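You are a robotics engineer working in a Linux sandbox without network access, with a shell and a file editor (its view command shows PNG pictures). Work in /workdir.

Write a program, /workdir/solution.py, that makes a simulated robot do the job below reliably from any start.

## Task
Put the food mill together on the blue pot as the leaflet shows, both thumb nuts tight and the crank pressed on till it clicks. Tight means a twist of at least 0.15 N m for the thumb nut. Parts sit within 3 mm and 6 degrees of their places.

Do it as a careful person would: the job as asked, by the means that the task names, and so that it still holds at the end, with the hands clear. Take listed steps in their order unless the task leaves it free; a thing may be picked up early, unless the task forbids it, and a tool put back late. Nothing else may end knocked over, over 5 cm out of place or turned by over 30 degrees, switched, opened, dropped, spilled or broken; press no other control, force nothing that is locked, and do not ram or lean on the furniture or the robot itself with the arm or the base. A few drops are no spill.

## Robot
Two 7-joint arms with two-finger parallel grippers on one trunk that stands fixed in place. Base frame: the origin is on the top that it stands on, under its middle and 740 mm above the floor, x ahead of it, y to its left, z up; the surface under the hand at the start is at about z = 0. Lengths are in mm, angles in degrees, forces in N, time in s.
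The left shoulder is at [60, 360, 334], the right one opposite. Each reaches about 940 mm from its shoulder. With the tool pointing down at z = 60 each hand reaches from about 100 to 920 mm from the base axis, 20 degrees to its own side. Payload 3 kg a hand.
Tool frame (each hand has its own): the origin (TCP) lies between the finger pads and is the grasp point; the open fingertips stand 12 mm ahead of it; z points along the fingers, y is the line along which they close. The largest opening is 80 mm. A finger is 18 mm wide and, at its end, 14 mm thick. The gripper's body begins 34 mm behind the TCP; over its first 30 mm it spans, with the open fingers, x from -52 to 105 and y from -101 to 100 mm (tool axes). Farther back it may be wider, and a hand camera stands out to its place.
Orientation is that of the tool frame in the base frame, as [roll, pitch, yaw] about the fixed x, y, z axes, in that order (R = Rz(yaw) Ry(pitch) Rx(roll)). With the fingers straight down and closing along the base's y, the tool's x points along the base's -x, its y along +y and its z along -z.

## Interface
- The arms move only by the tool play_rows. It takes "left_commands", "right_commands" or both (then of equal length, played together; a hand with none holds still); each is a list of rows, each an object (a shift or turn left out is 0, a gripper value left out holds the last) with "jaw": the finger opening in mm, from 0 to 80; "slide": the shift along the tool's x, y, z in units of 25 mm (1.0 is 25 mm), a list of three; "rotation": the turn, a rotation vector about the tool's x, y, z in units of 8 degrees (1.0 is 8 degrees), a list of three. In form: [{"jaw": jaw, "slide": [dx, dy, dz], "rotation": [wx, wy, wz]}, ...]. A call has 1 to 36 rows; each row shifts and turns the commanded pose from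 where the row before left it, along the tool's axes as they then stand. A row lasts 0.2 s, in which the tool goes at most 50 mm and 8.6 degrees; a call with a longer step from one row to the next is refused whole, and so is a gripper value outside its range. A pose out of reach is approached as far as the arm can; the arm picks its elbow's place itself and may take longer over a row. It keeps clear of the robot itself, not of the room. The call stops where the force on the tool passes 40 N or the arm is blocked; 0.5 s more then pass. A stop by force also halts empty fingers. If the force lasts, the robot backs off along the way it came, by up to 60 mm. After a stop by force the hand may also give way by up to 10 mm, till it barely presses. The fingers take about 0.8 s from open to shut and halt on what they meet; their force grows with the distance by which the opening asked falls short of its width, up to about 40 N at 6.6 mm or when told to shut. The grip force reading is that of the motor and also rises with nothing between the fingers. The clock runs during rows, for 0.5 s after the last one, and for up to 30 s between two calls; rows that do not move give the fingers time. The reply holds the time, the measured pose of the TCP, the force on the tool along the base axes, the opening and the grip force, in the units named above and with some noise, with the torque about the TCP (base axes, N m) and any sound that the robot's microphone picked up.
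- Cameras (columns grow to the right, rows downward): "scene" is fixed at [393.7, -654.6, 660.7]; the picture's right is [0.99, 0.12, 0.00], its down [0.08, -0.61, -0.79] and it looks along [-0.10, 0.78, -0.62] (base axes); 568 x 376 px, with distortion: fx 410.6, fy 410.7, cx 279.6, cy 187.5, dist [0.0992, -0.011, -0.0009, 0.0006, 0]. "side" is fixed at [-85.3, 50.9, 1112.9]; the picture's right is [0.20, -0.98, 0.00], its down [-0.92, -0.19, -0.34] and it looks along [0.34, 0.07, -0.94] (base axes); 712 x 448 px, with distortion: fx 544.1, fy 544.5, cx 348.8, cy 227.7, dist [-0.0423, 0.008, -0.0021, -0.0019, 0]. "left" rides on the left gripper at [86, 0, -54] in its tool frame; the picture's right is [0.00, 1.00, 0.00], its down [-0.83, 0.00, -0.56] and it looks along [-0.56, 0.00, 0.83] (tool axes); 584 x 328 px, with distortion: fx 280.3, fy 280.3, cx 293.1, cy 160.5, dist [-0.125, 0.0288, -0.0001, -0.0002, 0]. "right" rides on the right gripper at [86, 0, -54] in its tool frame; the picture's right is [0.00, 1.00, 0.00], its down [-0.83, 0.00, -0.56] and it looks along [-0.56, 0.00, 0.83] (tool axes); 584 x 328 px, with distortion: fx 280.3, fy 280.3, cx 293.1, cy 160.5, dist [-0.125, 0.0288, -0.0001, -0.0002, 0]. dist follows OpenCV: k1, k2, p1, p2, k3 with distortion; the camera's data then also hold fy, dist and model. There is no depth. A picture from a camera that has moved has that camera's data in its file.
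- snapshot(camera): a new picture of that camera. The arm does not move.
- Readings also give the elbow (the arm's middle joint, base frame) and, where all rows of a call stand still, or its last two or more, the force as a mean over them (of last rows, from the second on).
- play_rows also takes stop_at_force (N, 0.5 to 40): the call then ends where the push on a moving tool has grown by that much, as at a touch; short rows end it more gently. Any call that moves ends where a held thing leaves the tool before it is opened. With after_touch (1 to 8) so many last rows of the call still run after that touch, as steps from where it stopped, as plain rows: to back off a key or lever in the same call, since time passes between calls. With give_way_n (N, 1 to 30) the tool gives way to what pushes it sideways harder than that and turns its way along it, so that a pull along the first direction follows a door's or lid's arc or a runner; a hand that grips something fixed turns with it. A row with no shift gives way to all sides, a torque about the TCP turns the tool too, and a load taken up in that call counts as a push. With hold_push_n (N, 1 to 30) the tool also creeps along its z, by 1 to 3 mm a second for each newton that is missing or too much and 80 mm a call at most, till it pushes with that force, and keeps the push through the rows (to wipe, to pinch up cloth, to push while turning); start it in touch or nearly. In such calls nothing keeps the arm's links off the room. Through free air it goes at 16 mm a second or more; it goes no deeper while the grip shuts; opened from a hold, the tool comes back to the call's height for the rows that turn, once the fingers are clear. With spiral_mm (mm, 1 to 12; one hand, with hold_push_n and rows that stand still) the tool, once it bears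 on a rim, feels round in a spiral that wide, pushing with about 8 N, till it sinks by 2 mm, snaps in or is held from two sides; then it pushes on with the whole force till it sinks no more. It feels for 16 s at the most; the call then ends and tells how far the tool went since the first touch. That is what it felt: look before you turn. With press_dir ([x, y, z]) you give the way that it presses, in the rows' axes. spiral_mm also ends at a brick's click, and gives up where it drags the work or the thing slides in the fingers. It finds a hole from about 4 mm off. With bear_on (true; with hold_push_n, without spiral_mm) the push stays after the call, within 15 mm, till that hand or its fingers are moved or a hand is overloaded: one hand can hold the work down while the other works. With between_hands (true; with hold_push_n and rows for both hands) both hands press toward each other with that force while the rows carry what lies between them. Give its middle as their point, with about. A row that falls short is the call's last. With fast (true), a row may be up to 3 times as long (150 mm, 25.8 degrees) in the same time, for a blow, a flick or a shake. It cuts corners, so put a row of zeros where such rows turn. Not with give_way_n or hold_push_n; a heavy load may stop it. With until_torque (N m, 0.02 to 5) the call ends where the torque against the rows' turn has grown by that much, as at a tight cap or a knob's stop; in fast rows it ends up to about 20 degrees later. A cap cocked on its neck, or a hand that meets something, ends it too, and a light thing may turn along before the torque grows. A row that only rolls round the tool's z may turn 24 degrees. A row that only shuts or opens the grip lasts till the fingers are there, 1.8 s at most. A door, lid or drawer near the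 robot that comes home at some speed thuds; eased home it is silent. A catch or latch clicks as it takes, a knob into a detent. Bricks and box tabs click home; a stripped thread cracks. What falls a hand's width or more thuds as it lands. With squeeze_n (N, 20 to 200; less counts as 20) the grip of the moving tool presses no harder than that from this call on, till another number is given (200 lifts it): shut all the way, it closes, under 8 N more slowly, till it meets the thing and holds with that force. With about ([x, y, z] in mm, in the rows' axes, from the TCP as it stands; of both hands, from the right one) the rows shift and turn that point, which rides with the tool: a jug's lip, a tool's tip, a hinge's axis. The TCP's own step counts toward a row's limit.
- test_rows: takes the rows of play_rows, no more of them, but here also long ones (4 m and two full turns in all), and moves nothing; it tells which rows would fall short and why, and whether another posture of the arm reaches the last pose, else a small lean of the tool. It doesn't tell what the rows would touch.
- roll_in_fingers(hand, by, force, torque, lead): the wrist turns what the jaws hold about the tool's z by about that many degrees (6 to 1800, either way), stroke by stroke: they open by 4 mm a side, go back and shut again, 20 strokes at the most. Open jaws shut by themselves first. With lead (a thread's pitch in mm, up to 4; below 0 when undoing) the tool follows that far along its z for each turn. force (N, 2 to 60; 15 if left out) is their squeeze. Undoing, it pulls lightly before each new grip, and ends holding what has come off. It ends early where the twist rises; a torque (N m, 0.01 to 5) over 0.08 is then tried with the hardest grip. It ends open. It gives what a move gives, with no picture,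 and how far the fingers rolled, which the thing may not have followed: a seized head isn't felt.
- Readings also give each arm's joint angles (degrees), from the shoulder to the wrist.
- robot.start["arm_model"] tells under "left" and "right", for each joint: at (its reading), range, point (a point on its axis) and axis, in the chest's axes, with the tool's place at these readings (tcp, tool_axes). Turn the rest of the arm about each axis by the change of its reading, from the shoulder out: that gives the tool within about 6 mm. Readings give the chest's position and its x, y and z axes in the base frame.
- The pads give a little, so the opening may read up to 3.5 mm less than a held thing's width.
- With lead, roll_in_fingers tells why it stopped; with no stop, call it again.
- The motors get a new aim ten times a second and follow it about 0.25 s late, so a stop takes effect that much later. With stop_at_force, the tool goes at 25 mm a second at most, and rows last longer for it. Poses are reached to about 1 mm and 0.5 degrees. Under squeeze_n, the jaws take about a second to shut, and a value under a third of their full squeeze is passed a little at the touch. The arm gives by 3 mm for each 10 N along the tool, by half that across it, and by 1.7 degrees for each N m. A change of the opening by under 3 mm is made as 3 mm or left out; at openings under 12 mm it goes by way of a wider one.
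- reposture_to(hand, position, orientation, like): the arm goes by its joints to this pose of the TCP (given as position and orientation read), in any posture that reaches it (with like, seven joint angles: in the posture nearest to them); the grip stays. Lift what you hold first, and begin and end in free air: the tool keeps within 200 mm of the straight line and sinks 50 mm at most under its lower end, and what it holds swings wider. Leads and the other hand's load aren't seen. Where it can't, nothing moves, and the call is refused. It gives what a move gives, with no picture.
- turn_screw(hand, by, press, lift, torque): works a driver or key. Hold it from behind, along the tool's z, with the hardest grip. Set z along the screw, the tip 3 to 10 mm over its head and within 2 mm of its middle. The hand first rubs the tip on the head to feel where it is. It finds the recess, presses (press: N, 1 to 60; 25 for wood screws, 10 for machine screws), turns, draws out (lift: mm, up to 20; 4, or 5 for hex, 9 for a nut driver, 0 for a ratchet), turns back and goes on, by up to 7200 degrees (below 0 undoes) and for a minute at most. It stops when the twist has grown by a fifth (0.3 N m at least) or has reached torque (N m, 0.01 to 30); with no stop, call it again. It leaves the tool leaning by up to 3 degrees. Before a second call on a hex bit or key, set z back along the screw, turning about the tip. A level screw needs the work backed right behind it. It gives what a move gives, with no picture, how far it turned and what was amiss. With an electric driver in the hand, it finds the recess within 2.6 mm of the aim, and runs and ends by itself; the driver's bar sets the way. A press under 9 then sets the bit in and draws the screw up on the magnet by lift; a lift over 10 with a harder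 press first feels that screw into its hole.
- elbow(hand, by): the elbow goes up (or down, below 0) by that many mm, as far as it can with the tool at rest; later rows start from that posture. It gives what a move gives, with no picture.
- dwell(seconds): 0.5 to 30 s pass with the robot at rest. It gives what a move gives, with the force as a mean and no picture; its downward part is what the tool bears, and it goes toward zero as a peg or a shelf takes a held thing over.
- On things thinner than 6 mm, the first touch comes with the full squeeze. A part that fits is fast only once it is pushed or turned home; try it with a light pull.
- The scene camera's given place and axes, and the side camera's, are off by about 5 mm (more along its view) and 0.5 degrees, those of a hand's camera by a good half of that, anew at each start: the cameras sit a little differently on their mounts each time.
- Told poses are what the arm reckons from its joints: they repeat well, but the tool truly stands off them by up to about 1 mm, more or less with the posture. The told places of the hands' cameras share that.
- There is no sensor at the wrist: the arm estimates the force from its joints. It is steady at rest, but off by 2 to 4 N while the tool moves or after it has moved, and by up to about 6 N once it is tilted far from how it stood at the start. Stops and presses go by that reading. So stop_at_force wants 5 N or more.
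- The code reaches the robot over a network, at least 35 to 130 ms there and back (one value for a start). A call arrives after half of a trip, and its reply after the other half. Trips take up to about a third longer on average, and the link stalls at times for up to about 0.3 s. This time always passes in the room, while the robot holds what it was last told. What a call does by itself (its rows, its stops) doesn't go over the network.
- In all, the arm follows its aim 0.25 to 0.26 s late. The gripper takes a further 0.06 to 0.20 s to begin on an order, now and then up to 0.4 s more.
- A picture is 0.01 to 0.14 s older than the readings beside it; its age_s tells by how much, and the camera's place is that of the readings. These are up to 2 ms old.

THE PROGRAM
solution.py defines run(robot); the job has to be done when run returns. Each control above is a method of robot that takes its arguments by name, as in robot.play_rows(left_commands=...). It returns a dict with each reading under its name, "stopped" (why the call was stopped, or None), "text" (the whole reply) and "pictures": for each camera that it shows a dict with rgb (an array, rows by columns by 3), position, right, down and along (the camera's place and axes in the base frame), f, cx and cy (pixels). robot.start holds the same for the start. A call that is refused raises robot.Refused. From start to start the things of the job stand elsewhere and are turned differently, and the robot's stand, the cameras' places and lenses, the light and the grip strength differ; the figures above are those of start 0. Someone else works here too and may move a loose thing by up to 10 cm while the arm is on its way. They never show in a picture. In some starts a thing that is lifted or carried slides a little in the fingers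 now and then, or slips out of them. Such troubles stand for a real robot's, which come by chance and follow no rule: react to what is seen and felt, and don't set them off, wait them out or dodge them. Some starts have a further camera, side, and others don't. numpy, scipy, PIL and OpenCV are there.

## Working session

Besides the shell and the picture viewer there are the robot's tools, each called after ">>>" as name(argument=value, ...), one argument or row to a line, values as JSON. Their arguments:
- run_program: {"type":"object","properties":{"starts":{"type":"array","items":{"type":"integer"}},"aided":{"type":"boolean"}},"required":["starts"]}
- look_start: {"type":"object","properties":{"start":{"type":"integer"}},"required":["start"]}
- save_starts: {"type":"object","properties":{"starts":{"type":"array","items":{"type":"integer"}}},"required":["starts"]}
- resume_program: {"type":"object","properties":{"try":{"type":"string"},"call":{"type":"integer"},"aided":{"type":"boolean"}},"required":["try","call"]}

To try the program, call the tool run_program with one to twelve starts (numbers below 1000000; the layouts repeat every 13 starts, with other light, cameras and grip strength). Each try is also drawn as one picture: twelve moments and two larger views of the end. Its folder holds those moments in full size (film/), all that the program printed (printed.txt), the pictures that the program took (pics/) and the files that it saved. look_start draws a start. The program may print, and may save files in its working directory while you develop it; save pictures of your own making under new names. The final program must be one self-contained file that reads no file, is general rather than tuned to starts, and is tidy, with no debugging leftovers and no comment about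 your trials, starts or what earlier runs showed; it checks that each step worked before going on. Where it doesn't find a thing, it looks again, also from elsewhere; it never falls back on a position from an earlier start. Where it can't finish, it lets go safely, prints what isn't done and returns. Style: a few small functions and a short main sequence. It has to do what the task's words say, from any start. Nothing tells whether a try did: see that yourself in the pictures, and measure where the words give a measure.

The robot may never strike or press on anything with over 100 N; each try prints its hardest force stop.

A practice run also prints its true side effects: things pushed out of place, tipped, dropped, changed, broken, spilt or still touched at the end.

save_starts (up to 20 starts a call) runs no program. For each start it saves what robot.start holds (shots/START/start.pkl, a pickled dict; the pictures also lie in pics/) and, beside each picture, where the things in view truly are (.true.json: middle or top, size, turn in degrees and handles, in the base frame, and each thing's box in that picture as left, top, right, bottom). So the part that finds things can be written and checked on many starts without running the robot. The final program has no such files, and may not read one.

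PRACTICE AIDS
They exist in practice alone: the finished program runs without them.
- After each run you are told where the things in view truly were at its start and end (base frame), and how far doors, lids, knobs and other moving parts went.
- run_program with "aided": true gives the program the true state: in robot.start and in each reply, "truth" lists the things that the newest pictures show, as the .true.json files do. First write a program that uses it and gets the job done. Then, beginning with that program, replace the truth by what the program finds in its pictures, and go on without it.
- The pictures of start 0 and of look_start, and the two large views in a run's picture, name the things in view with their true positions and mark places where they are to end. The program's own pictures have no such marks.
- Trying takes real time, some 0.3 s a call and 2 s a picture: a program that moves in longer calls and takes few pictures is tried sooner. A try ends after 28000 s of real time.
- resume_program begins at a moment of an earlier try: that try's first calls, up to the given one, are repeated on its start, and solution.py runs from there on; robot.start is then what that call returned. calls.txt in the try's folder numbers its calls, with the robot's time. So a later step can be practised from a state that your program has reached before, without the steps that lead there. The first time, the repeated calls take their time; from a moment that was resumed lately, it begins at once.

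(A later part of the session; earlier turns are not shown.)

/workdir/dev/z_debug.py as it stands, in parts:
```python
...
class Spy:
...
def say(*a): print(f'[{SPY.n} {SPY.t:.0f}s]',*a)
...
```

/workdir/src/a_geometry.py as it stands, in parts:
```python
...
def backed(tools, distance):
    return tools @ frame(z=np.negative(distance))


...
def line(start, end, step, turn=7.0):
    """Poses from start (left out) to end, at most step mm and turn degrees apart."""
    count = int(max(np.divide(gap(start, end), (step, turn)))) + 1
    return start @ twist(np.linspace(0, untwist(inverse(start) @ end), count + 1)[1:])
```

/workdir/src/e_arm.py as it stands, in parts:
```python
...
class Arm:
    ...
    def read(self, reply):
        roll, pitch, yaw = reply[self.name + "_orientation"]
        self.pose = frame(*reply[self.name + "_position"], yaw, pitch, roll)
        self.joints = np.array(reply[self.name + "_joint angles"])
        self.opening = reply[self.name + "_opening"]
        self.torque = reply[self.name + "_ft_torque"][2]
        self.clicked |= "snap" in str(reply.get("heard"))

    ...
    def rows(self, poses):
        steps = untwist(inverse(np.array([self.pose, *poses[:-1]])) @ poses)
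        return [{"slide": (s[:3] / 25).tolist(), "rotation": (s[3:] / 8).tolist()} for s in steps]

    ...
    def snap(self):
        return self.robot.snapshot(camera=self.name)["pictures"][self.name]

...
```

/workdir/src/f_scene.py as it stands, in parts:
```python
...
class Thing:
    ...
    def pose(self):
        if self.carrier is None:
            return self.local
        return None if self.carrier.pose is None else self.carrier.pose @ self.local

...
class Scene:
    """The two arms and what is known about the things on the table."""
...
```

```bash
cd /workdir && cat src/f_scene.py src/g_plan.py
```

```text
# ---------------------------------------------------------------- the scene

# A seat lies at `point` of its base, at any of `turns` even turns. The part meets its
# `mate` `mouth` mm above the seat and is let go `drop` mm above it.
Seat = namedtuple("Seat", "base mate point turns mouth drop")
ANY_SIDE = range(0, 360, 10)
SURVEY = [(40, 380, 42), (5, 380, 42), (-30, 380, 42), (-65, 380, 42),
          (-50, 570, 12), (-20, 570, 12), (10, 570, 12), (40, 570, 12)]
ON_TABLE, ON_POT, IN_BOWL = (3, 3, 1, 0.5, 0.5, 3), (2, 2, 1, 0.4, 0.4, 1.5), (1, 1, 0.2, 0.3, 0.3, 4)


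class Thing:
    """Lies on the table, sits on another thing or rides in a hand (its carrier).

    The jaws hold it, `width` apart, at one of its `grips`: a point and the sides to come from.
    """

    def __init__(self, name, shape, width=None, grips=(), seat=None):
        self.name, self.shape, self.width, self.grips, self.seat = name, shape, width, grips, seat
        self.put(None)

    @property
    def pose(self):
        if self.carrier is None:
            return self.local
        return None if self.carrier.pose is None else self.carrier.pose @ self.local

    @property
    def seated(self):
        return isinstance(self.carrier, Thing)

    def put(self, pose, carrier=None):
        self.carrier = carrier
        self.local = pose if carrier is None else inverse(carrier.pose) @ pose

    def places(self):
        """The poses that it may take on its seat."""
        base, turns = self.seat.base.pose, np.arange(0, 360, 360 / self.seat.turns)
        middle = apply(base, np.array([self.seat.point]))[0]
        return frame(*middle, bearing(base[:3, 0]) + turns)


class Scene:
    """The two arms and what is known about the things on the table."""

    def __init__(self, robot):
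        self.arms = [Arm(robot, "left"), Arm(robot, "right")]
        self.chance, self.surveys, self.table = np.random.default_rng(0), 0, None
        self.leaflet, self.pot = Thing("leaflet", LEAFLET), Thing("pot", POT)
        self.bar_rest = Thing("bar rest", BAR_REST)
        bowl = Thing("bowl", BOWL, 22, [((0, y, 66), (90, -90)) for y in (-106, 106)],
                     Seat(self.pot, None, (0, 0, 60), 2, 35, 0))
        disc = Thing("sieve disc", DISC, 17, [((0, 0, 23), ANY_SIDE)],
                     Seat(bowl, None, (0, 0, 3), 12, 19, 19))
        paddle = Thing("paddle", PADDLE, 8, [((0, 0, 82), ANY_SIDE)],
                       Seat(bowl, disc, (0, 0, 7), 6, 10, 0))
        spacer = Thing("spacer", SPACER, 17, [((0, 0, 13), ANY_SIDE)],
                       Seat(bowl, paddle, (0, 0, 58), 12, 54, 13))
        bar = Thing("cross bar", BAR, 24, [((0, 0, 12), (0, 180))],
                    Seat(bowl, paddle, (0, 0, 75), 2, 37, 0))
        nuts = [Thing("thumb nut", NUT, 25, [((0, 0, z), ANY_SIDE) for z in (14, 19)],
                      Seat(bowl, None, (x, 0, 89), 12, 6, 0)) for x in (98, -98)]
        crank = Thing("crank", CRANK, 19, [((0, 0, 18), ANY_SIDE), ((58.3, 0, 27), ANY_SIDE)],
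                      Seat(bowl, paddle, (0, 0, 101), 2, 11, 0))
        self.bowl, self.disc, self.paddle, self.spacer = bowl, disc, paddle, spacer
        self.bar, self.nuts, self.crank = bar, nuts, crank
        self.things = [self.leaflet, self.pot, bowl, disc, bar, crank, paddle, *nuts, spacer]

    def bodies(self, without=None):
        things = [t for t in [*self.things, self.bar_rest] if t is not without and t.pose is not None]
        return [(STAND, np.eye(4))] + [(thing.shape, thing.pose) for thing in things]

    def obstacles(self, without=None):
        return cKDTree(np.vstack([apply(pose, shape.points) for shape, pose in self.bodies(without)]))

    def look_around(self):
        """Pictures of the table from both hands, from new viewpoints each time."""
        views = []
        for arm in self.arms:
            shots = []
            for station in SURVEY:
                aside = self.chance.uniform(-1, 1, 3) * (12, 20, 8) * (self.surveys > 0)
                arm.follow(arm.sweep(arm.pose, arm.station(*station + aside)))
                shots.append((arm.snap(), arm.pose))
            arm.follow(arm.sweep(arm.pose, arm.home))
            if not self.surveys:
                arm.calibrate([picture for picture, _ in shots])
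            views += [View(picture, tool @ arm.mount, [(OPEN_JAWS, tool)]) for picture, tool in shots]
        self.surveys += 1
        return views

    def survey(self):
        """Find all loose things anew, looking up to three times."""
        views, loose = [], [thing for thing in self.things if not thing.seated]
        for _ in range(3):
            views += self.look_around()
            self.table = table_top(views)
            for thing in loose:
                thing.put(None)
            for thing in loose:
                shape = FULL_POT if thing is self.pot and self.bowl.seated else thing.shape
                thing.put(search(shape, views, self.bodies(), self.table))
            if all(thing.pose is not None for thing in loose):
                break
        if self.bar.pose is not None and 7 < self.bar.pose[2, 3] < 21:
            self.bar_rest.put(raised(self.bar.pose, -14))

    def track(self, thing, views, spread, least=0.4):
        """Update a thing's pose from pictures that should show it where it was."""
        pose, score = fit(thing.shape, thing.pose, views, self.bodies(thing), spread)
        if score < least:
            raise Setback(f"the {thing.name} isn't where it was")
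        thing.put(pose, thing.carrier)

    def track_load(self, arm, view):
        """Update the pose of the thing in the fingers, where it may have slid."""
        part = arm.load
        firm, slid = (fit(part.shape, part.pose, [view], self.bodies(part), spread, arm.pose)
                      for spread in ((0.7, 0.15, 0.7, 0.5, 2, 1), (2, 0.2, 3, 0.5, 5, 2)))
        pose, score = slid if slid[1] > firm[1] + 0.05 else firm
        if score < 0.3:
            raise Setback(f"the {part.name} has shifted in the fingers")
        part.put(pose, arm)


# ---------------------------------------------------------------- planning

Plan = namedtuple("Plan", "cost arm grip goal")
HOVER, STEEPEST = 195, 64


def crowding(obstacles, centres, radii, margin):
    """How near groups of balls come to the obstacles; infinite within the margin of any."""
    room = obstacles.query(centres, distance_upper_bound=np.max(radii) + 40)[0] - radii
    hit = (room < margin) | (centres[..., 2] - radii < min(margin, 2))
    return np.where(hit.any(-1), np.inf, np.sqrt((ramp(room, 40, 0) ** 3).sum(-1)))


def effort(arm, tools, joints, body, obstacles, margin):
    """How awkward each tool pose is, with `body` as the balls that ride with the tool."""
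    cost, links = arm.posture(joints, tools)
    fine = np.isfinite(cost)
    cost[fine] = (8 * cost[fine] + crowding(obstacles, links[fine], 56, 5)
                  + crowding(obstacles, apply(tools[fine], body[:, :3]), body[:, 3], margin))
    return cost + tilt(tools @ DOWN) / 10 - 2 * tools[:, 2, 0]


def ease(arm, stages, opening, obstacles):
    """The cost of coming from overhead through stages of tool poses, a column for each choice."""
    starts, joints = arm.overhead(stages[0])
    for tools in arm.sweep(starts, stages[0], 8):
        joints = arm.solve(joints, tools)
    costs, body = np.zeros(len(joints)), arm.hand_balls(opening)
    for tools in stages:
        joints, fine = arm.solve(arm.solve(joints, tools), tools), np.isfinite(costs)
        if fine.any():
            costs[fine] += effort(arm, tools[fine], joints[fine], body, obstacles, 2)
    return costs / len(stages)


def route(arm, end, obstacles, most_strain=10):
    """Three legs (up, across, down) that bring the tool and its load to a pose."""
    body, options = arm.hand_balls(arm.opening), []
    if arm.load:
        points = apply(arm.load.local, thinned(arm.load.shape.points, 10))
        body = np.vstack([body, np.c_[points, np.full(len(points), 4)]])
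    for up, down in itertools.product((0, 50, 110, 180, 270), repeat=2):
        a, b = raised(arm.pose, up), raised(end, down)
        if max(a[2, 3] * (up > 0), b[2, 3] * (down > 0)) < 500:
            across = arm.sweep(a, b)
            tightness = crowding(obstacles, apply(across, body[:, :3]), body[:, 3], 8)
            legs = [line(arm.pose, a, 30)] * (up > 0) + [across] + [line(b, end, 30)] * (down > 0)
            options.append(((up + down) / 30 + tightness.sum(), legs))
    for cost, legs in sorted(options, key=lambda option: option[0]):
        tools, joints = np.concatenate(legs), [arm.joints[None]]
        for tool in tools:
            joints.append(arm.solve(joints[-1], tool[None]))
        joints = np.vstack(joints[1:])
        cost += effort(arm, tools, joints, body, obstacles, 1).sum()
        if np.isfinite(cost) and arm.posture(joints, tools)[0].max() < most_strain:
            return legs
    return None


def grip_poses(part, pose):
    """All ways to hold a part that lies so, as tool poses in its frame, and their costs."""
    tools, costs = [], []
    for point, sides in part.grips:
        poses = pose @ frame(*point, *np.meshgrid(sides, np.arange(-180, 180, 7.5))) @ DOWN
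        poses = poses[(abs(poses[..., 2, 1]) < 0.2) & (poses[..., 2, 2] < -0.45)]
        lowest = poses[:, 2, 3] - abs(poses[:, 2, :3]) @ (9, part.width / 2 + 26, 12)
        short = np.maximum(2.5 - lowest, 0) / -poses[:, 2, 2]
        tools.append(inverse(pose) @ backed(poses, short)[short < 10])
        costs.append(short[short < 10] / 3 + len(costs) / 2)
    return np.concatenate(tools), np.concatenate(costs)


def grips_for(scene, arm, part):
    """The grips by which an arm can take a part, and their costs."""
    if isinstance(part.carrier, Arm):
        return inverse(part.local)[None], np.array([0 if part.carrier is arm else np.inf])
    grips, costs = grip_poses(part, part.pose)
    stages = backed(part.pose @ grips, [[90], [50], [20], [0]])
    return grips, costs + ease(arm, stages, part.width + 24, scene.obstacles())


def plan(scene, part, goals, goal_costs, heights, steepest):
    """The best arm, grip and goal to take a part and lower it through heights over the goal."""
    best, obstacles = Plan(np.inf, None, None, None), scene.obstacles(part)
    for arm in scene.arms:
        grips, costs = grips_for(scene, arm, part)
        tools, costs = goals @ grips[:, None], costs[:, None] + goal_costs
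        costs += scene.chance.random(costs.shape) * (scene.surveys - 1)
        costs[tilt(tools @ DOWN) > steepest] = np.inf
        order = np.argsort(costs, axis=None)[:4500]
        for first in range(0, len(order), 300):
            grip, goal = np.unravel_index(order[first:first + 300], costs.shape)
            if costs[grip[0], goal[0]] + 1 >= best.cost:
                break
            stages = raised(tools[grip, goal], np.array(heights)[:, None])
            sums = costs[grip, goal] + ease(arm, stages, part.width + 16, obstacles)
            if sums.min() < best.cost:
                best = Plan(sums.min(), arm, grips[grip[sums.argmin()]], goal[sums.argmin()])
    return best if best.arm else None


def free_spots(scene, part):
    """Clear places on the table that suit both arms, and their costs."""
    radius = np.linalg.norm(part.shape.points, axis=1).max()
    inner = ndimage.distance_transform_edt(scene.table) * CELL > radius + 40
    spots = CORNER + CELL * 15 * np.argwhere(inner[::15, ::15])
    room = cKDTree(scene.obstacles(part).data[:, :2]).query(spots)[0] - radius
    costs = 6 * ramp(room, 130, 30) + np.linalg.norm(spots - part.pose[:2, 3], axis=1) / 200
    for arm in scene.arms:
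        costs += 10 * ramp(abs(np.linalg.norm(spots - arm.foot[:2], axis=1) - 540), 80, 280) ** 2
    best = [i for i in np.argsort(costs) if room[i] > 30][:20]
    return frame(*spots[best].T), costs[best]


def righting_costs(scene, part, poses):
    """For each pose of a lying part, the cost of taking it up so that it can be stood upright."""
    grips = grip_poses(part, poses[0])[0]
    grips = grips[(tilt(grips @ DOWN) < STEEPEST) & (grips[:, 2, 0] > 0)]
    if not len(grips):
        return np.full(len(poses), np.inf)
    stages = backed((poses[:, None] @ grips).reshape(-1, 4, 4), [[90], [0]])
    costs = [ease(arm, stages, part.width + 24, scene.obstacles(part)) for arm in scene.arms]
    return np.reshape(costs, (2, len(poses), -1)).min((0, 2))


def plan_shift(scene, part):
    """A plan to set a part down on a free spot, upright if that can be done, and that pose."""
    spots, spot_costs = free_spots(scene, part)
    turns, lifts = frame(yaw=np.arange(0, 360, 45)), np.array([[0], [3], [8], [14]])
    for rest in part.shape.rests:
        poses = (spots[:, None] @ turns @ rest).reshape(-1, 4, 4)
        costs = np.repeat(spot_costs, len(turns)) + lifts / 2
        if tilt(rest) > 1:
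            costs += np.minimum(righting_costs(scene, part, poses), 40)
        goals = raised(poses, lifts).reshape(-1, 4, 4)
        found = plan(scene, part, goals, costs.ravel(), (50, 0), STEEPEST)
        if found:
            return found, goals[found.goal]
    raise Setback(f"no arm can move the {part.name}")


def plan_seating(scene, part):
    seat, places = part.seat, part.places()
    heights = np.linspace(HOVER - places[0, 2, 3], seat.drop, 4)
    return plan(scene, part, places, np.zeros(len(places)), heights, 47)


def plan_stroke(scene, point, opening, longest):
    """The best arm and run of tool poses that point down at a place and turn clockwise."""
    runs = []
    for arm in scene.arms:
        spins = bearing(point - arm.foot) - 45 * arm.side + np.arange(172, -180, -8)
        tools = frame(*point, spins) @ DOWN
        gains = 20 - ease(arm, raised(tools, [[50], [0]]), opening, scene.obstacles())
        runs += [(gains[first:last].sum(), arm, tools[first:last])
                 for first, last in itertools.combinations(range(len(tools) + 1), 2)
                 if last - first <= longest]
    gain, arm, tools = max(runs, key=lambda run: run[0])
    if gain < 0:
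        raise Setback("no arm can work there")
    return arm, tools
```

```bash
cd /workdir && cat src/h_job.py dev/z_debug.py dev/x1.py dev/build.py dev/lib.py dev/t8.py
```

```text
# ---------------------------------------------------------------- handling

NUDGES = [(0, 0), (0, 0), *((r * np.cos(a), r * np.sin(a)) for r in (1.2, 2.4)
                            for a in np.radians([0, 180, 60, 240, 120, 300]))]


def rise(scene, arm):
    """Bring an arm up over everything on the table."""
    above, known = arm.overhead(arm.pose)[0], scene.leaflet.pose is not None
    if gap(arm.pose, above)[0] > 10:
        for leg in known and route(arm, above, scene.obstacles(arm.load)) or arm.climb():
            arm.follow(leg)


def park(scene):
    for arm in scene.arms:
        if gap(arm.pose, arm.home)[0] > 10:
            rise(scene, arm)
            arm.swing(arm.home)


def travel(scene, arm, goal):
    """Go to a pose: with a load by a low way if there is an easy one, else from overhead."""
    obstacles = scene.obstacles(arm.load)
    legs = arm.load and route(arm, goal, obstacles, 0.3)
    if not legs:
        rise(scene, arm)
        arm.swing(arm.overhead(goal)[0])
        legs = route(arm, goal, obstacles)
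    if not legs:
        raise Setback(f"there is no free way for the {arm.name} hand")
    for leg in legs:
        arm.follow(leg)


def approach(scene, arm, part, grip):
    """Bring the open hand near a part, looking at it on the way; returns the views."""
    arm.jaws(part.width + 24)
    travel(scene, arm, backed(part.pose @ grip, 90))
    views = [arm.look()]
    scene.track(part, views, ON_TABLE)
    arm.settle(backed(part.pose @ grip, 35))
    views.append(arm.look())
    scene.track(part, views[1:], ON_TABLE)
    scene.track(part, views, ON_TABLE)
    return views


def grasp(arm, part, grip):
    tool = part.pose @ grip
    arm.feel(tool, 3)
    if gap(arm.pose, tool)[0] > 3 and arm.feel(tool):
        raise Setback(f"the fingers met something beside the {part.name}")
    error = (inverse(arm.pose) @ tool)[:3, 3] * (1, 0, 1)
    arm.jaws(0)
    if abs(arm.opening - part.width) > 4:
        raise Setback(f"the fingers missed the {part.name}")
    arm.load = part
    part.put(arm.pose @ frame(*error) @ inverse(grip), arm)


def take(scene, arm, part, grip):
    approach(scene, arm, part, grip)
    grasp(arm, part, grip)
    arm.move(backed(arm.pose, 45), 10)


def let_go(arm, carrier=None):
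    part = arm.load
    part.put(part.pose, carrier)
    arm.jaws(part.width + 16)
    arm.move(raised(arm.pose, 45), 10)


def shift(scene, part):
    """Set a part down on a free spot, from where it's easier to take."""
    (_, arm, grip, _), goal = plan_shift(scene, part)
    if not arm.load:
        take(scene, arm, part, grip)
    travel(scene, arm, raised(goal, 50) @ inverse(part.local))
    scene.track_load(arm, arm.look())
    arm.move(raised(goal, 15) @ inverse(part.local), 10)
    arm.feel(raised(goal, -1) @ inverse(part.local))
    let_go(arm)
    rest = min(part.shape.rests, key=lambda rest: np.linalg.norm((rest - goal)[2, :3]))
    part.put(raised(part.pose, (rest - part.pose)[2, 3]))
    park(scene)


def recover(scene):
    """Put down what the hands hold, take them away and look at the whole table."""
    for arm in scene.arms:
        if arm.load:
            shift(scene, arm.load)
        arm.jaws(arm.opening + 12)
    park(scene)
    for arm in scene.arms:
        arm.jaws(80)
    scene.survey()


# ---------------------------------------------------------------- the steps

def aim(part, turn, height):
    """Where a part should be, so high over its seat, to go onto its mate."""
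    place, mate = part.places()[turn], part.seat.mate
    if mate:
        level = (place - mate.pose)[2, 3] + part.seat.mouth
        off = (mate.pose @ frame(z=level) - place)[:2, 3]
        place = frame(*off * (0.5 if part.shape is BAR else 1)) @ place
    return raised(place, height)


def sight(scene, arm, part):
    """Look at a held part and at what it goes onto."""
    view, seat = arm.look(), part.seat
    scene.track_load(arm, view)
    scene.track(seat.base, [view], ON_POT if seat.base.seated else ON_TABLE, 0.3)
    if seat.mate:
        scene.track(seat.mate, [view], IN_BOWL, 0)


def insert(scene, arm, part, turn):
    """Lower a held part onto its seat, trying a little to the side where it catches."""
    seat, hover = part.seat, HOVER - part.places()[turn][2, 3]
    travel(scene, arm, aim(part, turn, hover) @ inverse(part.local))
    sight(scene, arm, part)
    for nudge in NUDGES:
        arm.move(aim(part, turn, seat.mouth + 7) @ inverse(part.local), 10)
        sight(scene, arm, part)
        start, end = (frame(*nudge) @ aim(part, turn, height) @ inverse(part.local)
                      for height in (seat.mouth + 3, seat.drop - 1.5))
        arm.settle(start)
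        arm.feel(end)
        if (arm.pose - end)[2, 3] < 4:
            sight(scene, arm, part)
            if np.less(gap(part.pose, aim(part, turn, seat.drop)), (3.5, 4)).all():
                return
    raise Setback(f"the {part.name} won't go onto its seat")


def check_seat(scene, arm, part, turn):
    """Look whether a part that was let go sits where it should."""
    view, place = arm.look(), aim(part, turn, 0)
    part.put(place, part.seat.base)
    scene.track(part.seat.base, [view], ON_POT, 0)
    place = aim(part, turn, 0)
    pose, score = fit(part.shape, place, [view], scene.bodies(part), (1, 1, 1.5, 1, 1, 3))
    if score < 0.25 or gap(pose, place)[0] > 3.5 or tilt(pose) > 5:
        part.put(None)
        raise Setback(f"the {part.name} doesn't sit on its seat")
    part.put(frame(*pose[:2, 3], place[2, 3], bearing(pose[:3, 0])), part.seat.base)


def make_room(scene):
    """Move the parts that would be hard to get at with the bowl on the pot."""
    bowl = scene.bowl
    for part in scene.things:
        if part.seat and part is not bowl and gap(part.pose, scene.pot.pose)[0] < 220:
            lying = bowl.pose
            bowl.put(bowl.places()[0])
            cost = min(grips_for(scene, arm, part)[1].min() for arm in scene.arms)
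            bowl.put(lying)
            if cost > 7:
                shift(scene, part)


def mount(scene, part):
    """Put a part onto its seat, first moving or turning it where no arm can do that at once."""
    if part.pose is None or part.seat.base.pose is None:
        raise Setback(f"the {part.name} or its place can't be seen")
    for dearest in (9, 15, np.inf, np.inf):
        found = plan_seating(scene, part)
        if found and found.cost < dearest:
            _, arm, grip, turn = found
            take(scene, arm, part, grip)
            insert(scene, arm, part, turn)
            let_go(arm)
            return check_seat(scene, arm, part, turn)
        shift(scene, part)
    raise Setback(f"no arm can bring the {part.name} to its seat")


def is_tight(arm):
    """Whether the twist on a held nut stays high over three small turns."""
    readings = []
    while len(readings) < 3 and np.mean([arm.torque, *readings]) > 0.15:
        arm.play([{"rotation": [0, 0, 1 / 8]}] * 2)
        readings.append(arm.torque)
    return len(readings) == 3 and np.mean(readings) > 0.25


def turn_nut(arm, degrees):
    """Turn a held nut clockwise, following its thread; returns whether it came tight."""
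    row = {"slide": [0, 0, 4 / 360 / 25], "rotation": [0, 0, 4 / 8]}
    end, rows = arm.polar(arm.pose)[3] - degrees, 2
    while rows > 0:
        arm.play([row] * rows, until_torque=0.22)
        if is_tight(arm):
            return True
        rows = min(10, int((arm.polar(arm.pose)[3] - end) / 4))
    return False


def tighten(scene, nut):
    def point():
        return nut.places()[0][:3, 3] + (0, 0, 9)

    arm, stroke = plan_stroke(scene, point(), 40, 28)
    arm.jaws(40)
    travel(scene, arm, raised(stroke[0], 50))
    for count in range(3200 // (8 * len(stroke))):
        if count % 3 == 0:
            scene.track(scene.bowl, [arm.look()], ON_POT, 0.3)
            stroke[:, :3, 3] = point()
        arm.feel(stroke[0], 4)
        arm.jaws(0)
        if abs(arm.opening - nut.width) > 4:
            raise Setback("the fingers missed the thumb nut")
        tight = turn_nut(arm, 8 * (len(stroke) - 1))
        arm.jaws(40)
        if tight:
            nut.put(raised(nut.pose, -6), scene.bowl)
            return arm.move(raised(arm.pose, 50), 10)
        arm.follow(stroke[::-1])
    raise Setback("the thumb nut doesn't come tight")


def centre_bowl(scene):
    """Slide the bowl back to the middle of the pot if the tightening has walked it off."""
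    bowl = scene.bowl
    found = plan(scene, bowl, bowl.pose[None], np.zeros(1), (45, 0), 35)
    for _ in range(3 if found else 0):
        views = approach(scene, found.arm, bowl, found.grip)
        seen = bowl.pose
        scene.track(scene.pot, views, ON_POT, 0.3)
        bowl.put(seen, scene.pot)
        place = min(bowl.places(), key=lambda place: gap(place, seen)[1])
        if np.hypot(*(place - seen)[:2, 3]) < 1.2 and gap(place, seen)[1] < 2.5:
            break
        grasp(found.arm, bowl, found.grip)
        slid = frame(*place[:2, 3], seen[2, 3], bearing(place[:3, 0]) - bearing(seen[:3, 0]))
        found.arm.feel(slid @ frame(*-seen[:3, 3]) @ found.arm.pose, 1)
        let_go(found.arm, scene.pot)


def press_crank(scene):
    """Press on the crank's hub with the shut fingers, harder each time, till it clicks."""
    def point():
        return scene.crank.pose[:3, 3] + (0, 0, 19.3 + 12 + 8)

    arm, (tool,) = plan_stroke(scene, point(), 0, 1)
    if any(arm.clicked for arm in scene.arms):
        return
    travel(scene, arm, raised(tool, 50))
    scene.track(scene.bowl, [arm.look()], ON_POT, 0.3)
    arm.jaws(0)
    tool[:3, 3] = point()
    for force in (15, 25, 35, 40):
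        arm.settle(tool)
        arm.feel(raised(tool, -30), 1.5, force)
        arm.move(raised(tool, 10), 10)
        if arm.clicked:
            return
    raise Setback("the crank doesn't click")


def attempt(scene, step, *arguments):
    """Do a step, starting afresh after each setback; returns whether it was done."""
    for tries in range(8):
        try:
            if tries or not scene.surveys:
                recover(scene)
            park(scene)
            step(scene, *arguments)
            return True
        except (Setback, scene.arms[0].robot.Refused) as setback:
            print("Setback:", setback)
    return False


def run(robot):
    scene = Scene(robot)
    steps = [("make room round the pot", make_room)]
    steps += [(f"put on the {part.name}", mount, part)
             for part in (scene.bowl, scene.disc, scene.paddle, scene.spacer, scene.bar)]
    for nut in scene.nuts:
        steps += [("put on a thumb nut", mount, nut), ("tighten it", tighten, nut)]
    steps += [("centre the bowl", centre_bowl), ("put on the crank", mount, scene.crank),
              ("press it home", press_crank)]
    while steps and attempt(scene, *steps[0][1:]):
        steps.pop(0)
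    attempt(scene, park)
    print("Not done: " + ", ".join(step[0] for step in steps) if steps else "The mill is together.")
# ---- development only
import pickle, time
LOG=[]; TRUTH={}
np.set_printoptions(precision=1,suppress=True,linewidth=200)
SHAPES={id(v):k for k,v in list(globals().items()) if isinstance(v,Shape)}
class Spy:
    def __init__(s,robot): s.r=robot; s.start=robot.start; s.Refused=robot.Refused; s.n=0; s.t=0; s.truth=[]; s.last=robot.start
    def __getattr__(s,k):
        def call(**a):
            s.n+=1; r=getattr(s.r,k)(**a); s.t=r.get('t',s.t); s.last=r
            if r.get('truth'): s.truth=r['truth']
            if r.get('stopped') and 'until_torque' not in a: say('  stop:',k,str(r['stopped'])[:90])
            if r.get('heard'): say('  heard',r['heard'])
            return r
        return call
def say(*a): print(f'[{SPY.n} {SPY.t:.0f}s]',*a)
def desc(arm,T): p=arm.polar(T); return f'(r{p[1]:.0f} z{p[2]:.0f} s{p[3]:.0f} l{p[4]:.0f})'
_View=View
class View(_View):
    def __init__(s,picture,pose,in_front=()):
        _View.__init__(s,picture,pose,in_front); s.k=len(PICS)
        PICS.append(dict(pic={k:(cv2.imencode('.png',v)[1] if k=='rgb' and v.dtype==np.uint8 else v) for k,v in picture.items()},pose=pose,front=[(SHAPES[id(a)],b) for a,b in in_front],call=SPY.n,truth=SPY.truth))
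PICS=[]
_fit=fit; QUIET=[0]
def fit(shape,pose,views,others,spread,pivot=None):
    p,sc=_fit(shape,pose,views,others,spread,pivot)
    if not QUIET[0]:
        LOG.append(dict(shape=SHAPES[id(shape)],prior=pose,pose=p,score=sc,views=[v.k for v in views],others=[(SHAPES[id(a)],b) for a,b in others],spread=spread,pivot=pivot,call=SPY.n))
        d=untwist(p@inverse(pose))[3:]
        say(f'    fit#{len(LOG)-1} {SHAPES[id(shape)]}{"*" if pivot is not None else ""} {sc:.2f} d',(p-pose)[:3,3],d,'at',p[:3,3],f'tilt {tilt(p):.1f}')
    return p,sc
_search=search
def search(shape,*a):
    QUIET[0]=1; p=_search(shape,*a); QUIET[0]=0
    say('  search',SHAPES[id(shape)],None if p is None else f'{p[:3,3]} yaw {bearing(p[:3,0]):.0f} tilt {tilt(p):.0f}'); return p
_plan=plan
def plan(scene,part,goals,*a):
    p=_plan(scene,part,goals,*a)
    say('plan',part.name,'seat' if len(goals)<20 else 'shift',None if p is None else f'{p.cost:.1f} {p.arm.name} {desc(p.arm,part.pose@p.grip)} -> {desc(p.arm,goals[p.goal]@p.grip)}'); return p
_feel=Arm.feel
def feel(s,goal,step=2,force=6):
    r=_feel(s,goal,step,force); say('  feel',r,'left',(goal-s.pose)[:3,3],'F',SPY.last[s.name+'_contact_force']); return r
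Arm.feel=feel
_jaws=Arm.jaws
def jaws(s,o):
    _jaws(s,o)
    if o==0: say('  shut',s.opening)
Arm.jaws=jaws
_is_tight=is_tight
def is_tight(arm):
    t=arm.torque; n=SPY.n; r=_is_tight(arm)
    if SPY.n>n: say('  tight?',t,arm.torque,SPY.n-n,r)
    return r
_attempt=attempt
def attempt(scene,step,*a):
    say('STEP',step.__name__,*[x.name for x in a]); return _attempt(scene,step,*a)
_run=run
def run(robot):
    global SPY
    SPY=Spy(robot); t0=time.time()
    try: _run(SPY)
    finally:
        say('END real',round(time.time()-t0),'cpu',round(time.process_time()))
        pickle.dump(dict(fits=LOG,pics=PICS),open('log.pkl','wb'))
def run(robot):
    global SPY
    SPY=Spy(robot); sc=Scene(SPY); arm=sc.arms[1]
    def show():
        r=SPY.snapshot(camera='side') if 0 else SPY.last
        t=[x for x in SPY.truth if x['name']=='mill bowl']
        say(arm.pose[:3,3],arm.opening,r['right_grip_force'],r['right_contact_force'],r['right_ft_torque'],[(x['centre'],x['tilt'],x['foot_top_z']) for x in t])
    for i in range(10):
        r=SPY.play_rows(right_commands=arm.rows(line(arm.pose,backed(arm.pose,9),3))); arm.read(r); arm.snap(); show()
    print(r['text'])
import glob,sys
parts=sorted(glob.glob('/workdir/src/[a-y]_*.py'))
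text=''.join(open(f).read() for f in parts)
for extra in sys.argv[1:]: text+='\n\n'+open(extra).read()
open('/workdir/solution.py','w').write(text); print(len(text.splitlines()),'lines')
import glob,pickle,time,sys
for _f in sorted(glob.glob('/workdir/src/[a-y]_*.py')): exec(compile(open(_f).read(),_f,'exec'))
np.set_printoptions(precision=2,suppress=True,linewidth=200)
MOUNT0=frame(86,0,-54)@frame(pitch=-34.2)@frame(yaw=90)
def survey_data(s): return pickle.load(open(glob.glob(f'/workdir/runs/022_start{s}/s1.pkl')[0],'rb'))
def draw(view,bodies,others=(),scale=2,crop=True,edges=False,pad=25,size=None):
    pts=[]
    for sh,po in bodies:
        m,p,w=view.outline(sh,po,[b for b in list(bodies)+list(others) if b[1] is not po]); px,al=view.trace(po,m,p)
        ok=view.edges.query(edge_keys(px,al))[0]<1.5 if len(px) else np.zeros(0,bool); pts.append((px,al,ok))
    P=np.vstack([p[0] for p in pts]); l,t,r,b=0,0,*CANVAS
    if crop and len(P): l,t=np.maximum(P.min(0)-pad,0).astype(int); r,b=np.minimum(P.max(0)+pad,CANVAS).astype(int)
    if size: scale=min(size[0]/(r-l),size[1]/(b-t))
    im=cv2.resize(view.rgb.clip(0,255).astype(np.uint8)[t:b,l:r,::-1],None,fx=scale,fy=scale,interpolation=cv2.INTER_CUBIC)
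    f=lambda u:tuple(np.int32(((u-(l,t)+.5)*scale-.5)*16))
    if edges:
        for e in view.edges.data: cv2.circle(im,f(e[:2]),8,(255,255,0),-1,cv2.LINE_AA,4)
    for px,al,ok in pts:
        for u,a,k in zip(px,al,ok): cv2.line(im,f(u-a*.25),f(u+a*.25),(0,255,0) if k else (255,0,255),1,cv2.LINE_AA,4)
    return im
def sheet(ims,cols,out='/workdir/v/m.png'):
    h=max(i.shape[0] for i in ims); w=max(i.shape[1] for i in ims); M=np.zeros((h*((len(ims)+cols-1)//cols),w*cols,3),np.uint8)
    for k,i in enumerate(ims): M[k//cols*h:k//cols*h+i.shape[0],k%cols*w:k%cols*w+i.shape[1]]=i
    cv2.imwrite(out,M)
exec(open('/workdir/dev/bundle.py').read())
cams=pickle.load(open('v/cams.pkl','rb'))
ORDER=[('leaflet',LEAFLET),('enamel pot',POT),('mill bowl',BOWL),('sieve disc',DISC),('cross bar',BAR),('mill crank',CRANK),('mill paddle',PADDLE),('thumb nut',NUT),('thumb nut',NUT),('spacer sleeve',SPACER)]
for s in map(int,sys.argv[1:]):
    d=survey_data(s); views=[]; t0=time.time()
    for arm in ('left','right'):
        es=[e for e in d['log'] if e['arm']==arm and e['tag']=='survey']
        views+=[View(e['pic'],e['tool']@cams[s,arm],[(OPEN_JAWS,e['tool'])]) for e in es]
    table=table_top(views); bodies=[(STAND,np.eye(4))]; out=[]
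    for name,sh in ORDER:
        t1=time.time(); q=search(sh,views,bodies,table)
        if q is None: out.append(name+' NONE'); continue
        bodies.append((sh,q))
        if sh is BAR: bodies.append((BAR_REST,raised(q,-q[2,3])))
        T=min([truth_pose(t) for t in d['truth'] if t['name']==name],key=lambda T:gap(T,q)[0]); dy=(bearing(q[:3,0])-bearing(T[:3,0])+180/sh.symmetry)%(360/sh.symmetry)-180/sh.symmetry
        out.append(f'{name.split()[-1]} {gap(T,q)[0]:.1f}/{dy:.0f} ({time.time()-t1:.0f}s)')
    print(s,' | '.join(out),round(time.time()-t0),flush=True)
```

```bash
cd /workdir && ls runs runs/023_start1 | head -60; grep -v "^fit" runs/023_start1/printed.txt | cut -c1-220 | head -120
```

```text
runs:
002_start0
003_start1
005_start11
006_start1
007_start1
008_start1
009_start1
010_start1
011_start1
012_start1
013_start1
014_start1
015_start1
016_start1
017_start8
018_start1
019_start1
020_start1
021_start5
022_start100
022_start101
022_start102
022_start103
022_start104
022_start105
022_start106
022_start107
022_start108
022_start109
022_start110
022_start111
023_start1
024_start1

runs/023_start1:
calls.txt
film
film.png
log.pkl
pics
printed.txt
solution.py
[0 0s] STEP make_room
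[30 40s]     fit#0 OPEN_JAWS* 0.70 d [-3.8  1.   2.8] [-0.2  0.   0.2] at [-3.8  1.   2.8] tilt 0.2
[47 61s]     fit#1 OPEN_JAWS* 0.68 d [ 1.1 -2.7 -0.8] [-0.2  0.1  0.3] at [ 1.1 -2.7 -0.8] tilt 0.2
[47 61s]   search LEAFLET [687.7 238.4   0.8] yaw -83 tilt 0
[47 61s]   search POT [404.8 167.9   2. ] yaw 103 tilt 0
[47 61s]   search BOWL [305.1 511.8   0.2] yaw 21 tilt 0
[47 61s]   search DISC [157.9  -6.8   1. ] yaw -0 tilt 0
[47 61s]   search BAR [415.7 -89.1  15.7] yaw 101 tilt 0
[47 61s]   search CRANK [ 274.2 -164.6   10. ] yaw -0 tilt 91
[47 61s]   search PADDLE [ 241.1 -284.8   -0.8] yaw 61 tilt 0
[47 61s]   search NUT None
[47 61s]   search NUT None
[47 61s]   search SPACER [298.9 -47.    1. ] yaw 0 tilt 0
[81 132s]   search LEAFLET [687.4 238.1   0.7] yaw -83 tilt 0
[81 132s]   search POT [404.8 168.    1.2] yaw 103 tilt 0
[81 132s]   search BOWL [305.  511.8  -0.9] yaw 21 tilt 0
[81 132s]   search DISC [158.   -6.6  -0. ] yaw -0 tilt 0
[81 132s]   search BAR [415.5 -88.8  14.8] yaw 100 tilt 0
[81 132s]   search CRANK [ 274.  -164.2    9. ] yaw -1 tilt 91
[81 132s]   search PADDLE [ 241.6 -285.1   -0.1] yaw 62 tilt 0
[81 132s]   search NUT [502.4  -8.6  12.8] yaw 157 tilt 90
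[81 132s]   search NUT [202.1 157.2  -0.2] yaw -0 tilt 0
[81 132s]   search SPACER [298.4 -46.9   1.3] yaw 0 tilt 0
[81 132s] STEP mount bowl
[81 132s] plan bowl seat 6.4 right (r823 z65 s41 l-15) -> (r559 z127 s-52 l-15)
[86 172s]     fit#2 BOWL 0.64 d [0.6 1.6 1. ] [ 0.3 -0.  -0.3] at [305.6 513.4   0.2] tilt 0.2
[90 176s]     fit#3 BOWL 0.59 d [ 0.1 -0.1  0.2] [-0.1 -0.1 -0.2] at [305.7 513.3   0.4] tilt 0.1
[90 176s]     fit#4 BOWL 0.62 d [ 0.2 -0.3  0. ] [-0.  -0.   0.1] at [305.8 513.    0.5] tilt 0.1
[91 180s]   feel False left [-0.5 -0.2  0.2] F [0.4, 0.0, -0.6]
[92 181s]   shut 22.1
[93 183s]   stop: play_rows stopped in row 5 (right hand): the held thing left the tool; the commanded pose is now the
Setback: the bowl slipped out of the fingers
[134 242s]   search LEAFLET [688.  238.5   1. ] yaw -83 tilt 0
[134 242s]   search POT [404.5 167.7   1. ] yaw 102 tilt 1
[134 242s]   search BOWL [306.2 507.4   0.5] yaw 21 tilt 0
[134 242s]   search DISC [157.1  -6.8   0.2] yaw -0 tilt 1
[134 242s]   search BAR [416.  -88.8  14. ] yaw 101 tilt 0
[134 242s]   search CRANK [ 273.8 -164.8    8.9] yaw -0 tilt 91
[134 242s]   search PADDLE [ 241.3 -285.2   -1.1] yaw 62 tilt 0
[134 242s]   search NUT None
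[134 242s]   search NUT None
[134 242s]   search SPACER [298.4 -47.    0.3] yaw -0 tilt 0
[168 315s]   search LEAFLET [687.9 238.2   0.8] yaw -83 tilt 0
[168 315s]   search POT [405.  168.1   0.8] yaw 103 tilt 0
[168 315s]   search BOWL [306.5 507.4   0.7] yaw 21 tilt 0
[168 315s]   search DISC [157.4  -6.9   1.2] yaw 0 tilt 0
[168 315s]   search BAR [415.9 -88.9  11.6] yaw 101 tilt 0
[168 315s]   search CRANK [ 273.3 -164.7    8.7] yaw -0 tilt 91
[168 315s]   search PADDLE [ 241.2 -285.    -1.2] yaw 62 tilt 0
[168 315s]   search NUT None
[168 315s]   search NUT None
[168 315s]   search SPACER [298.1 -46.7   0.2] yaw -0 tilt 0
[202 389s]   search LEAFLET [687.6 238.2   0.6] yaw -83 tilt 0
[202 389s]   search POT [405.4 168.5   0.6] yaw 102 tilt 0
[202 389s]   search BOWL [306.7 507.7   0.8] yaw 21 tilt 0
[202 389s]   search DISC [156.9  -6.7   1.7] yaw 0 tilt 0
[202 389s]   search BAR [415.7 -89.3  12.3] yaw 100 tilt 0
[202 389s]   search CRANK [ 273.2 -164.9    8.6] yaw 0 tilt 91
[202 389s]   search PADDLE [ 241.2 -285.3   -0.7] yaw 63 tilt 0
[202 389s]   search NUT None
[202 389s]   search NUT None
[202 389s]   search SPACER [297.7 -46.8   0.6] yaw 0 tilt 0
[202 389s] plan bowl seat 6.2 right (r820 z67 s42 l-15) -> (r560 z127 s-52 l-15)
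[207 430s]     fit#5 BOWL 0.63 d [0.1 0.8 0.1] [ 0.1  0.3 -0.4] at [306.8 508.4   0.9] tilt 0.1
[211 434s]     fit#6 BOWL 0.59 d [-0.4 -0.2 -0.6] [0.  0.  0.1] at [306.4 508.2   0.3] tilt 0.1
[211 434s]     fit#7 BOWL 0.60 d [ 0.   0.7 -0. ] [ 0.1  0.  -0.1] at [306.4 508.9   0.2] tilt 0.2
[212 437s]   feel False left [ 1.2 -0.2 -0.7] F [0.8, -0.4, 0.4]
[213 439s]   shut 22.1
[215 444s]   stop: play_rows stopped in row 6 (right hand): the held thing left the tool; the commanded pose is now the
[215 444s]   heard thud
Setback: the bowl slipped out of the fingers
[256 501s]   search LEAFLET [688.3 238.6   1.7] yaw -83 tilt 0
[256 501s]   search POT [405.2 167.7   0.7] yaw 103 tilt 0
[256 501s]   search BOWL [344.9 416.2   0.5] yaw 173 tilt 0
[256 501s]   search DISC [157.7  -6.7   0.4] yaw 0 tilt 0
[256 501s]   search BAR [416.4 -88.8  14.5] yaw 101 tilt 1
[256 501s]   search CRANK [ 274.3 -164.6    9.4] yaw 0 tilt 91
[256 501s]   search PADDLE [ 241.7 -284.8   -0.9] yaw 62 tilt 0
[256 501s]   search NUT None
[256 501s]   search NUT None
[256 501s]   search SPACER [299.1 -46.7   0.5] yaw -0 tilt 0
[290 570s]   search LEAFLET [688.3 238.3   1.7] yaw -83 tilt 0
[290 570s]   search POT [405.3 167.9   0.8] yaw 102 tilt 0
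[290 570s]   search BOWL [345.1 416.2   0.6] yaw 174 tilt 0
[290 570s]   search DISC [157.6  -6.8  -0.5] yaw 0 tilt 0
[290 570s]   search BAR [416.  -88.7  14.6] yaw 101 tilt 1
[290 570s]   search CRANK [ 273.7 -164.7    8.2] yaw 0 tilt 91
[290 570s]   search PADDLE [ 241.6 -284.9   -0.5] yaw 63 tilt 0
[290 570s]   search NUT None
[290 570s]   search NUT None
[290 570s]   search SPACER [298.9 -46.4   0.6] yaw -0 tilt 0
[324 643s]   search LEAFLET [688.2 238.3   1.6] yaw -83 tilt 0
[324 643s]   search POT [405.5 168.1   1.1] yaw 102 tilt 1
[324 643s]   search BOWL [344.8 416.5   0.4] yaw 174 tilt 0
[324 643s]   search DISC [157.5  -6.9  -0.2] yaw -0 tilt 0
[324 643s]   search BAR [415.6 -88.9  15.1] yaw 101 tilt 0
[324 643s]   search CRANK [ 273.7 -164.7    8.2] yaw 0 tilt 91
[324 643s]   search PADDLE [ 241.2 -284.9   -1.1] yaw 62 tilt 0
[324 643s]   search NUT None
[324 643s]   search NUT None
[324 643s]   search SPACER [298.5 -46.6   0.9] yaw -0 tilt 0
[324 643s] plan bowl seat 3.8 right (r725 z67 s16 l0) -> (r560 z127 s-52 l0)
Setback: the right arm fell short
[369 735s]   search LEAFLET [688.2 238.2   0.9] yaw -84 tilt 0
[369 735s]   search POT [405.3 168.2   1.1] yaw 102 tilt 0
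[369 735s]   search BOWL [344.6 416.7   0. ] yaw 173 tilt 0
[369 735s]   search DISC [157.5  -6.8   0.2] yaw 0 tilt 0
[369 735s]   search BAR [416.2 -88.9  14.5] yaw 100 tilt 1
[369 735s]   search CRANK [ 274.  -164.7    8.7] yaw -0 tilt 91
[369 735s]   search PADDLE [ 241.3 -285.2   -1. ] yaw 62 tilt 0
[369 735s]   search NUT None
[369 735s]   search NUT None
[369 735s]   search SPACER [299.  -47.    0.2] yaw -0 tilt 0
[403 807s]   search LEAFLET [687.9 237.9   1.5] yaw -83 tilt 0
[403 807s]   search POT [405.2 168.1   1. ] yaw 102 tilt 0
[403 807s]   search BOWL [344.6 416.5   0.8] yaw 173 tilt 0
[403 807s]   search DISC [157.6  -6.8  -0.5] yaw 0 tilt 0
[403 807s]   search BAR [416.2 -88.9  14. ] yaw 101 tilt 0
[403 807s]   search CRANK [ 274.  -165.     8.7] yaw -0 tilt 91
[403 807s]   search PADDLE [ 241.2 -285.3   -0.7] yaw 62 tilt 0
```

```bash
cd /workdir && cat > dev/x1.py <<'EOF'
def run(robot):
    global SPY
    SPY=Spy(robot); sc=Scene(SPY); arm=sc.arms[1]
    def show(r):
        t=[x for x in SPY.truth if x['name']=='mill bowl']
        say(arm.pose[:3,3],arm.opening,r['right_grip_force'],r['right_contact_force'],r['right_ft_torque'],[(x['centre'],x['tilt'],x['foot_top_z']) for x in t])
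    for i in range(10):
        r=SPY.play_rows(right_commands=arm.rows(line(arm.pose,backed(arm.pose,9),3))); arm.read(r); arm.snap(); show(r)
    print(r['text'])
EOF
sed -i "s/s.t=r.get('t',s.t); s.last=r/s.t=r.get('t',s.t)\n            if 'left_position' in r: s.last=r/" dev/z_debug.py && python dev/build.py dev/z_debug.py dev/x1.py; sed -n 88,96p runs/023_start1/calls.txt | cut -c1-260; sed -n 322,332p runs/023_start1/calls.txt | cut -c1-260
```

```text
1335 lines
88 174.9 s play_rows
89 175.7 s play_rows
90 175.8 s snapshot
91 179.6 s play_rows
92 181.0 s play_rows
93 182.6 s play_rows
94 183.6 s play_rows
95 184.8 s play_rows
96 189.2 s play_rows
322 640.7 s play_rows
323 640.8 s snapshot
324 643.4 s play_rows
325 674.8 s play_rows
326 677.5 s reposture_to
327 680.2 s reposture_to
328 682.0 s play_rows
329 683.0 s play_rows
330 684.2 s play_rows
331 685.6 s play_rows
332 688.3 s reposture_to
```

>>> resume_program(
  try="023_start1",
  call=92,
  aided=true,
)

```text
start 1: the program ran to its end; ended at 197 s after 20 calls; force stops 0; side effects: mill bowl is still touched; picture: runs/025_start1/film.png
truly, at the start (base frame, mm): enamel pot middle [405.0, 168.0, 45.0], turned -77.0 degrees; mill bowl middle [305.0, 513.0, 48.0], turned 21.0 degrees; sieve disc middle [158.0, -7.0, 10.0], turned -74.0 degrees; mill paddle middle [244.0, -284.0, 52.0], turned 62.0 degrees; spacer sleeve middle [299.0, -46.0, 8.0], turned -23.0 degrees; cross bar middle [416.0, -89.0, 18.0], turned -79.0 degrees; thumb nut middle [202.0, 157.0, 8.0], turned -1.0 degrees; thumb nut middle [494.0, -4.0, 8.0], turned 20.0 degrees; mill crank middle [304.0, -183.0, 10.0], turned 0.0 degrees; leaflet middle [689.0, 239.0, 133.0], turned -83.0 degrees; bar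 rest middle [416.0, -89.0, 7.0], turned -79.0 degrees
truly, at the end (base frame, mm): enamel pot middle [405.0, 168.0, 45.0], turned -77.0 degrees; mill bowl middle [313.0, 491.0, 134.0], turned 21.0 degrees; mill paddle middle [244.0, -284.0, 52.0], turned 62.0 degrees; spacer sleeve middle [299.0, -46.0, 8.0], turned -23.0 degrees; cross bar middle [416.0, -89.0, 18.0], turned -79.0 degrees; thumb nut middle [202.0, 157.0, 8.0], turned -1.0 degrees; thumb nut middle [494.0, -4.0, 8.0], turned 20.0 degrees; mill crank middle [304.0, -183.0, 10.0], turned 0.0 degrees; leaflet middle [689.0, 239.0, 133.0], turned -83.0 degrees
[2 182s] [343.7 410.2  74.7] 22.1 40.6 [0.2, -0.3, -3.8] [-0.35, 0.0, -0.11] [([306.0, 509.0, 56.0], 0, [7.0, 104.0])]
[4 185s] [343.7 409.1  83. ] 22.1 41.1 [0.9, 0.0, -4.1] [-0.39, 0.01, -0.09] [([307.0, 508.0, 64.0], 0, [16.0, 112.0])]
[6 186s] [344.3 406.9  91.8] 22.1 40.8 [1.3, 0.0, -3.9] [-0.44, 0.09, 0.03] [([307.0, 506.0, 73.0], 0, [24.0, 121.0])]
[8 188s] [345.9 405.6 100.5] 22.1 41.4 [0.5, -0.1, -3.7] [-0.26, -0.05, -0.21] [([308.0, 504.0, 81.0], 0, [33.0, 130.0])]
[10 189s] [345.8 403.4 109.5] 22.1 41.0 [0.3, 0.5, -2.9] [-0.38, -0.19, -0.19] [([308.0, 502.0, 90.0], 0, [42.0, 139.0])]
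[12 191s] [347.  401.  118.1] 22.1 41.5 [0.7, -0.2, -4.1] [-0.17, 0.04, -0.08] [([310.0, 500.0, 99.0], 0, [50.0, 147.0])]
[14 192s] [348.  399.  127.3] 22.1 41.2 [1.1, -1.4, -3.5] [-0.34, 0.11, -0.07] [([311.0, 498.0, 108.0], 0, [59.0, 157.0])]
[16 194s] [348.7 396.4 135.4] 22.1 41.2 [1.3, -0.8, -3.7] [-0.25, 0.02, -0.01] [([311.0, 495.0, 116.0], 0, [67.0, 165.0])]
[18 196s] [349.2 394.3 143.7] 22.1 41.4 [1.1, 0.0, -3.3] [-0.34, 0.04, 0.13] [([312.0, 493.0, 124.0], 0, [76.0, 173.0])]
[20 197s] [350.1 392.1 152.3] 22.1 40.5 [1.7, -1.0, -3.4] [-0.15, 0.1, 0.06] [([312.0, 491.0, 134.0], 0, [86.0, 182.0])]
t: 197.0
left_position: [285.7, 748.9, 380.0]
left_orientation: [179.9, -0.3, -120.0]
left_contact_force: [-1.5, -1.3, -0.1]
left_ft_torque: [-0.07, -0.33, 0.02]
left_opening: 80.0
left_grip_force: 0.1
left_joint angles: [-68.6, -18.9, 8.0, 131.4, 2.6, 67.7, -2.1]
left_elbow: [60.9, 332.1, 659.0]
right_position: [350.1, 392.1, 152.3]
right_orientation: [-179.9, 15.0, -69.3]
right_contact_force: [1.7, -1.0, -3.4]
right_ft_torque: [-0.15, 0.1, 0.06]
right_opening: 22.1
right_grip_force: 40.5
right_joint angles: [64.7, 54.3, 4.0, 64.8, 9.0, 50.4, -49.1]
right_elbow: [185.1, -81.9, 452.0]
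right joints allow a turn about the tool's z of: [30.0, -180.0]
chest position: [0.1, -0.1, 334.0]
chest axes: [[1.0, 0.0, 0.0], [0.0, 1.0, -0.0001], [0.0, 0.0001, 1.0]]
```

```bash
cd /workdir && cat > dev/x1.py <<'EOF'
def run(robot):
    global SPY
    SPY=Spy(robot); sc=Scene(SPY); arm=sc.arms[1]
    def show(r):
        t=[x for x in SPY.truth if x['name']=='mill bowl']
        say(arm.pose[:3,3],arm.opening,r['right_grip_force'],r['right_contact_force'],r['right_ft_torque'],[(x['centre'],x['tilt'],x['foot_top_z']) for x in t])
    r=SPY.play_rows(right_commands=arm.rows(line(arm.pose,backed(arm.pose,45),10))); arm.read(r); arm.snap(); show(r)
    print(r['stopped'])
    for i in range(3):
        r=SPY.dwell(seconds=0.5); arm.read(r); arm.snap(); show(r)
EOF
python dev/build.py dev/z_debug.py dev/x1.py
```

```text
1336 lines
```

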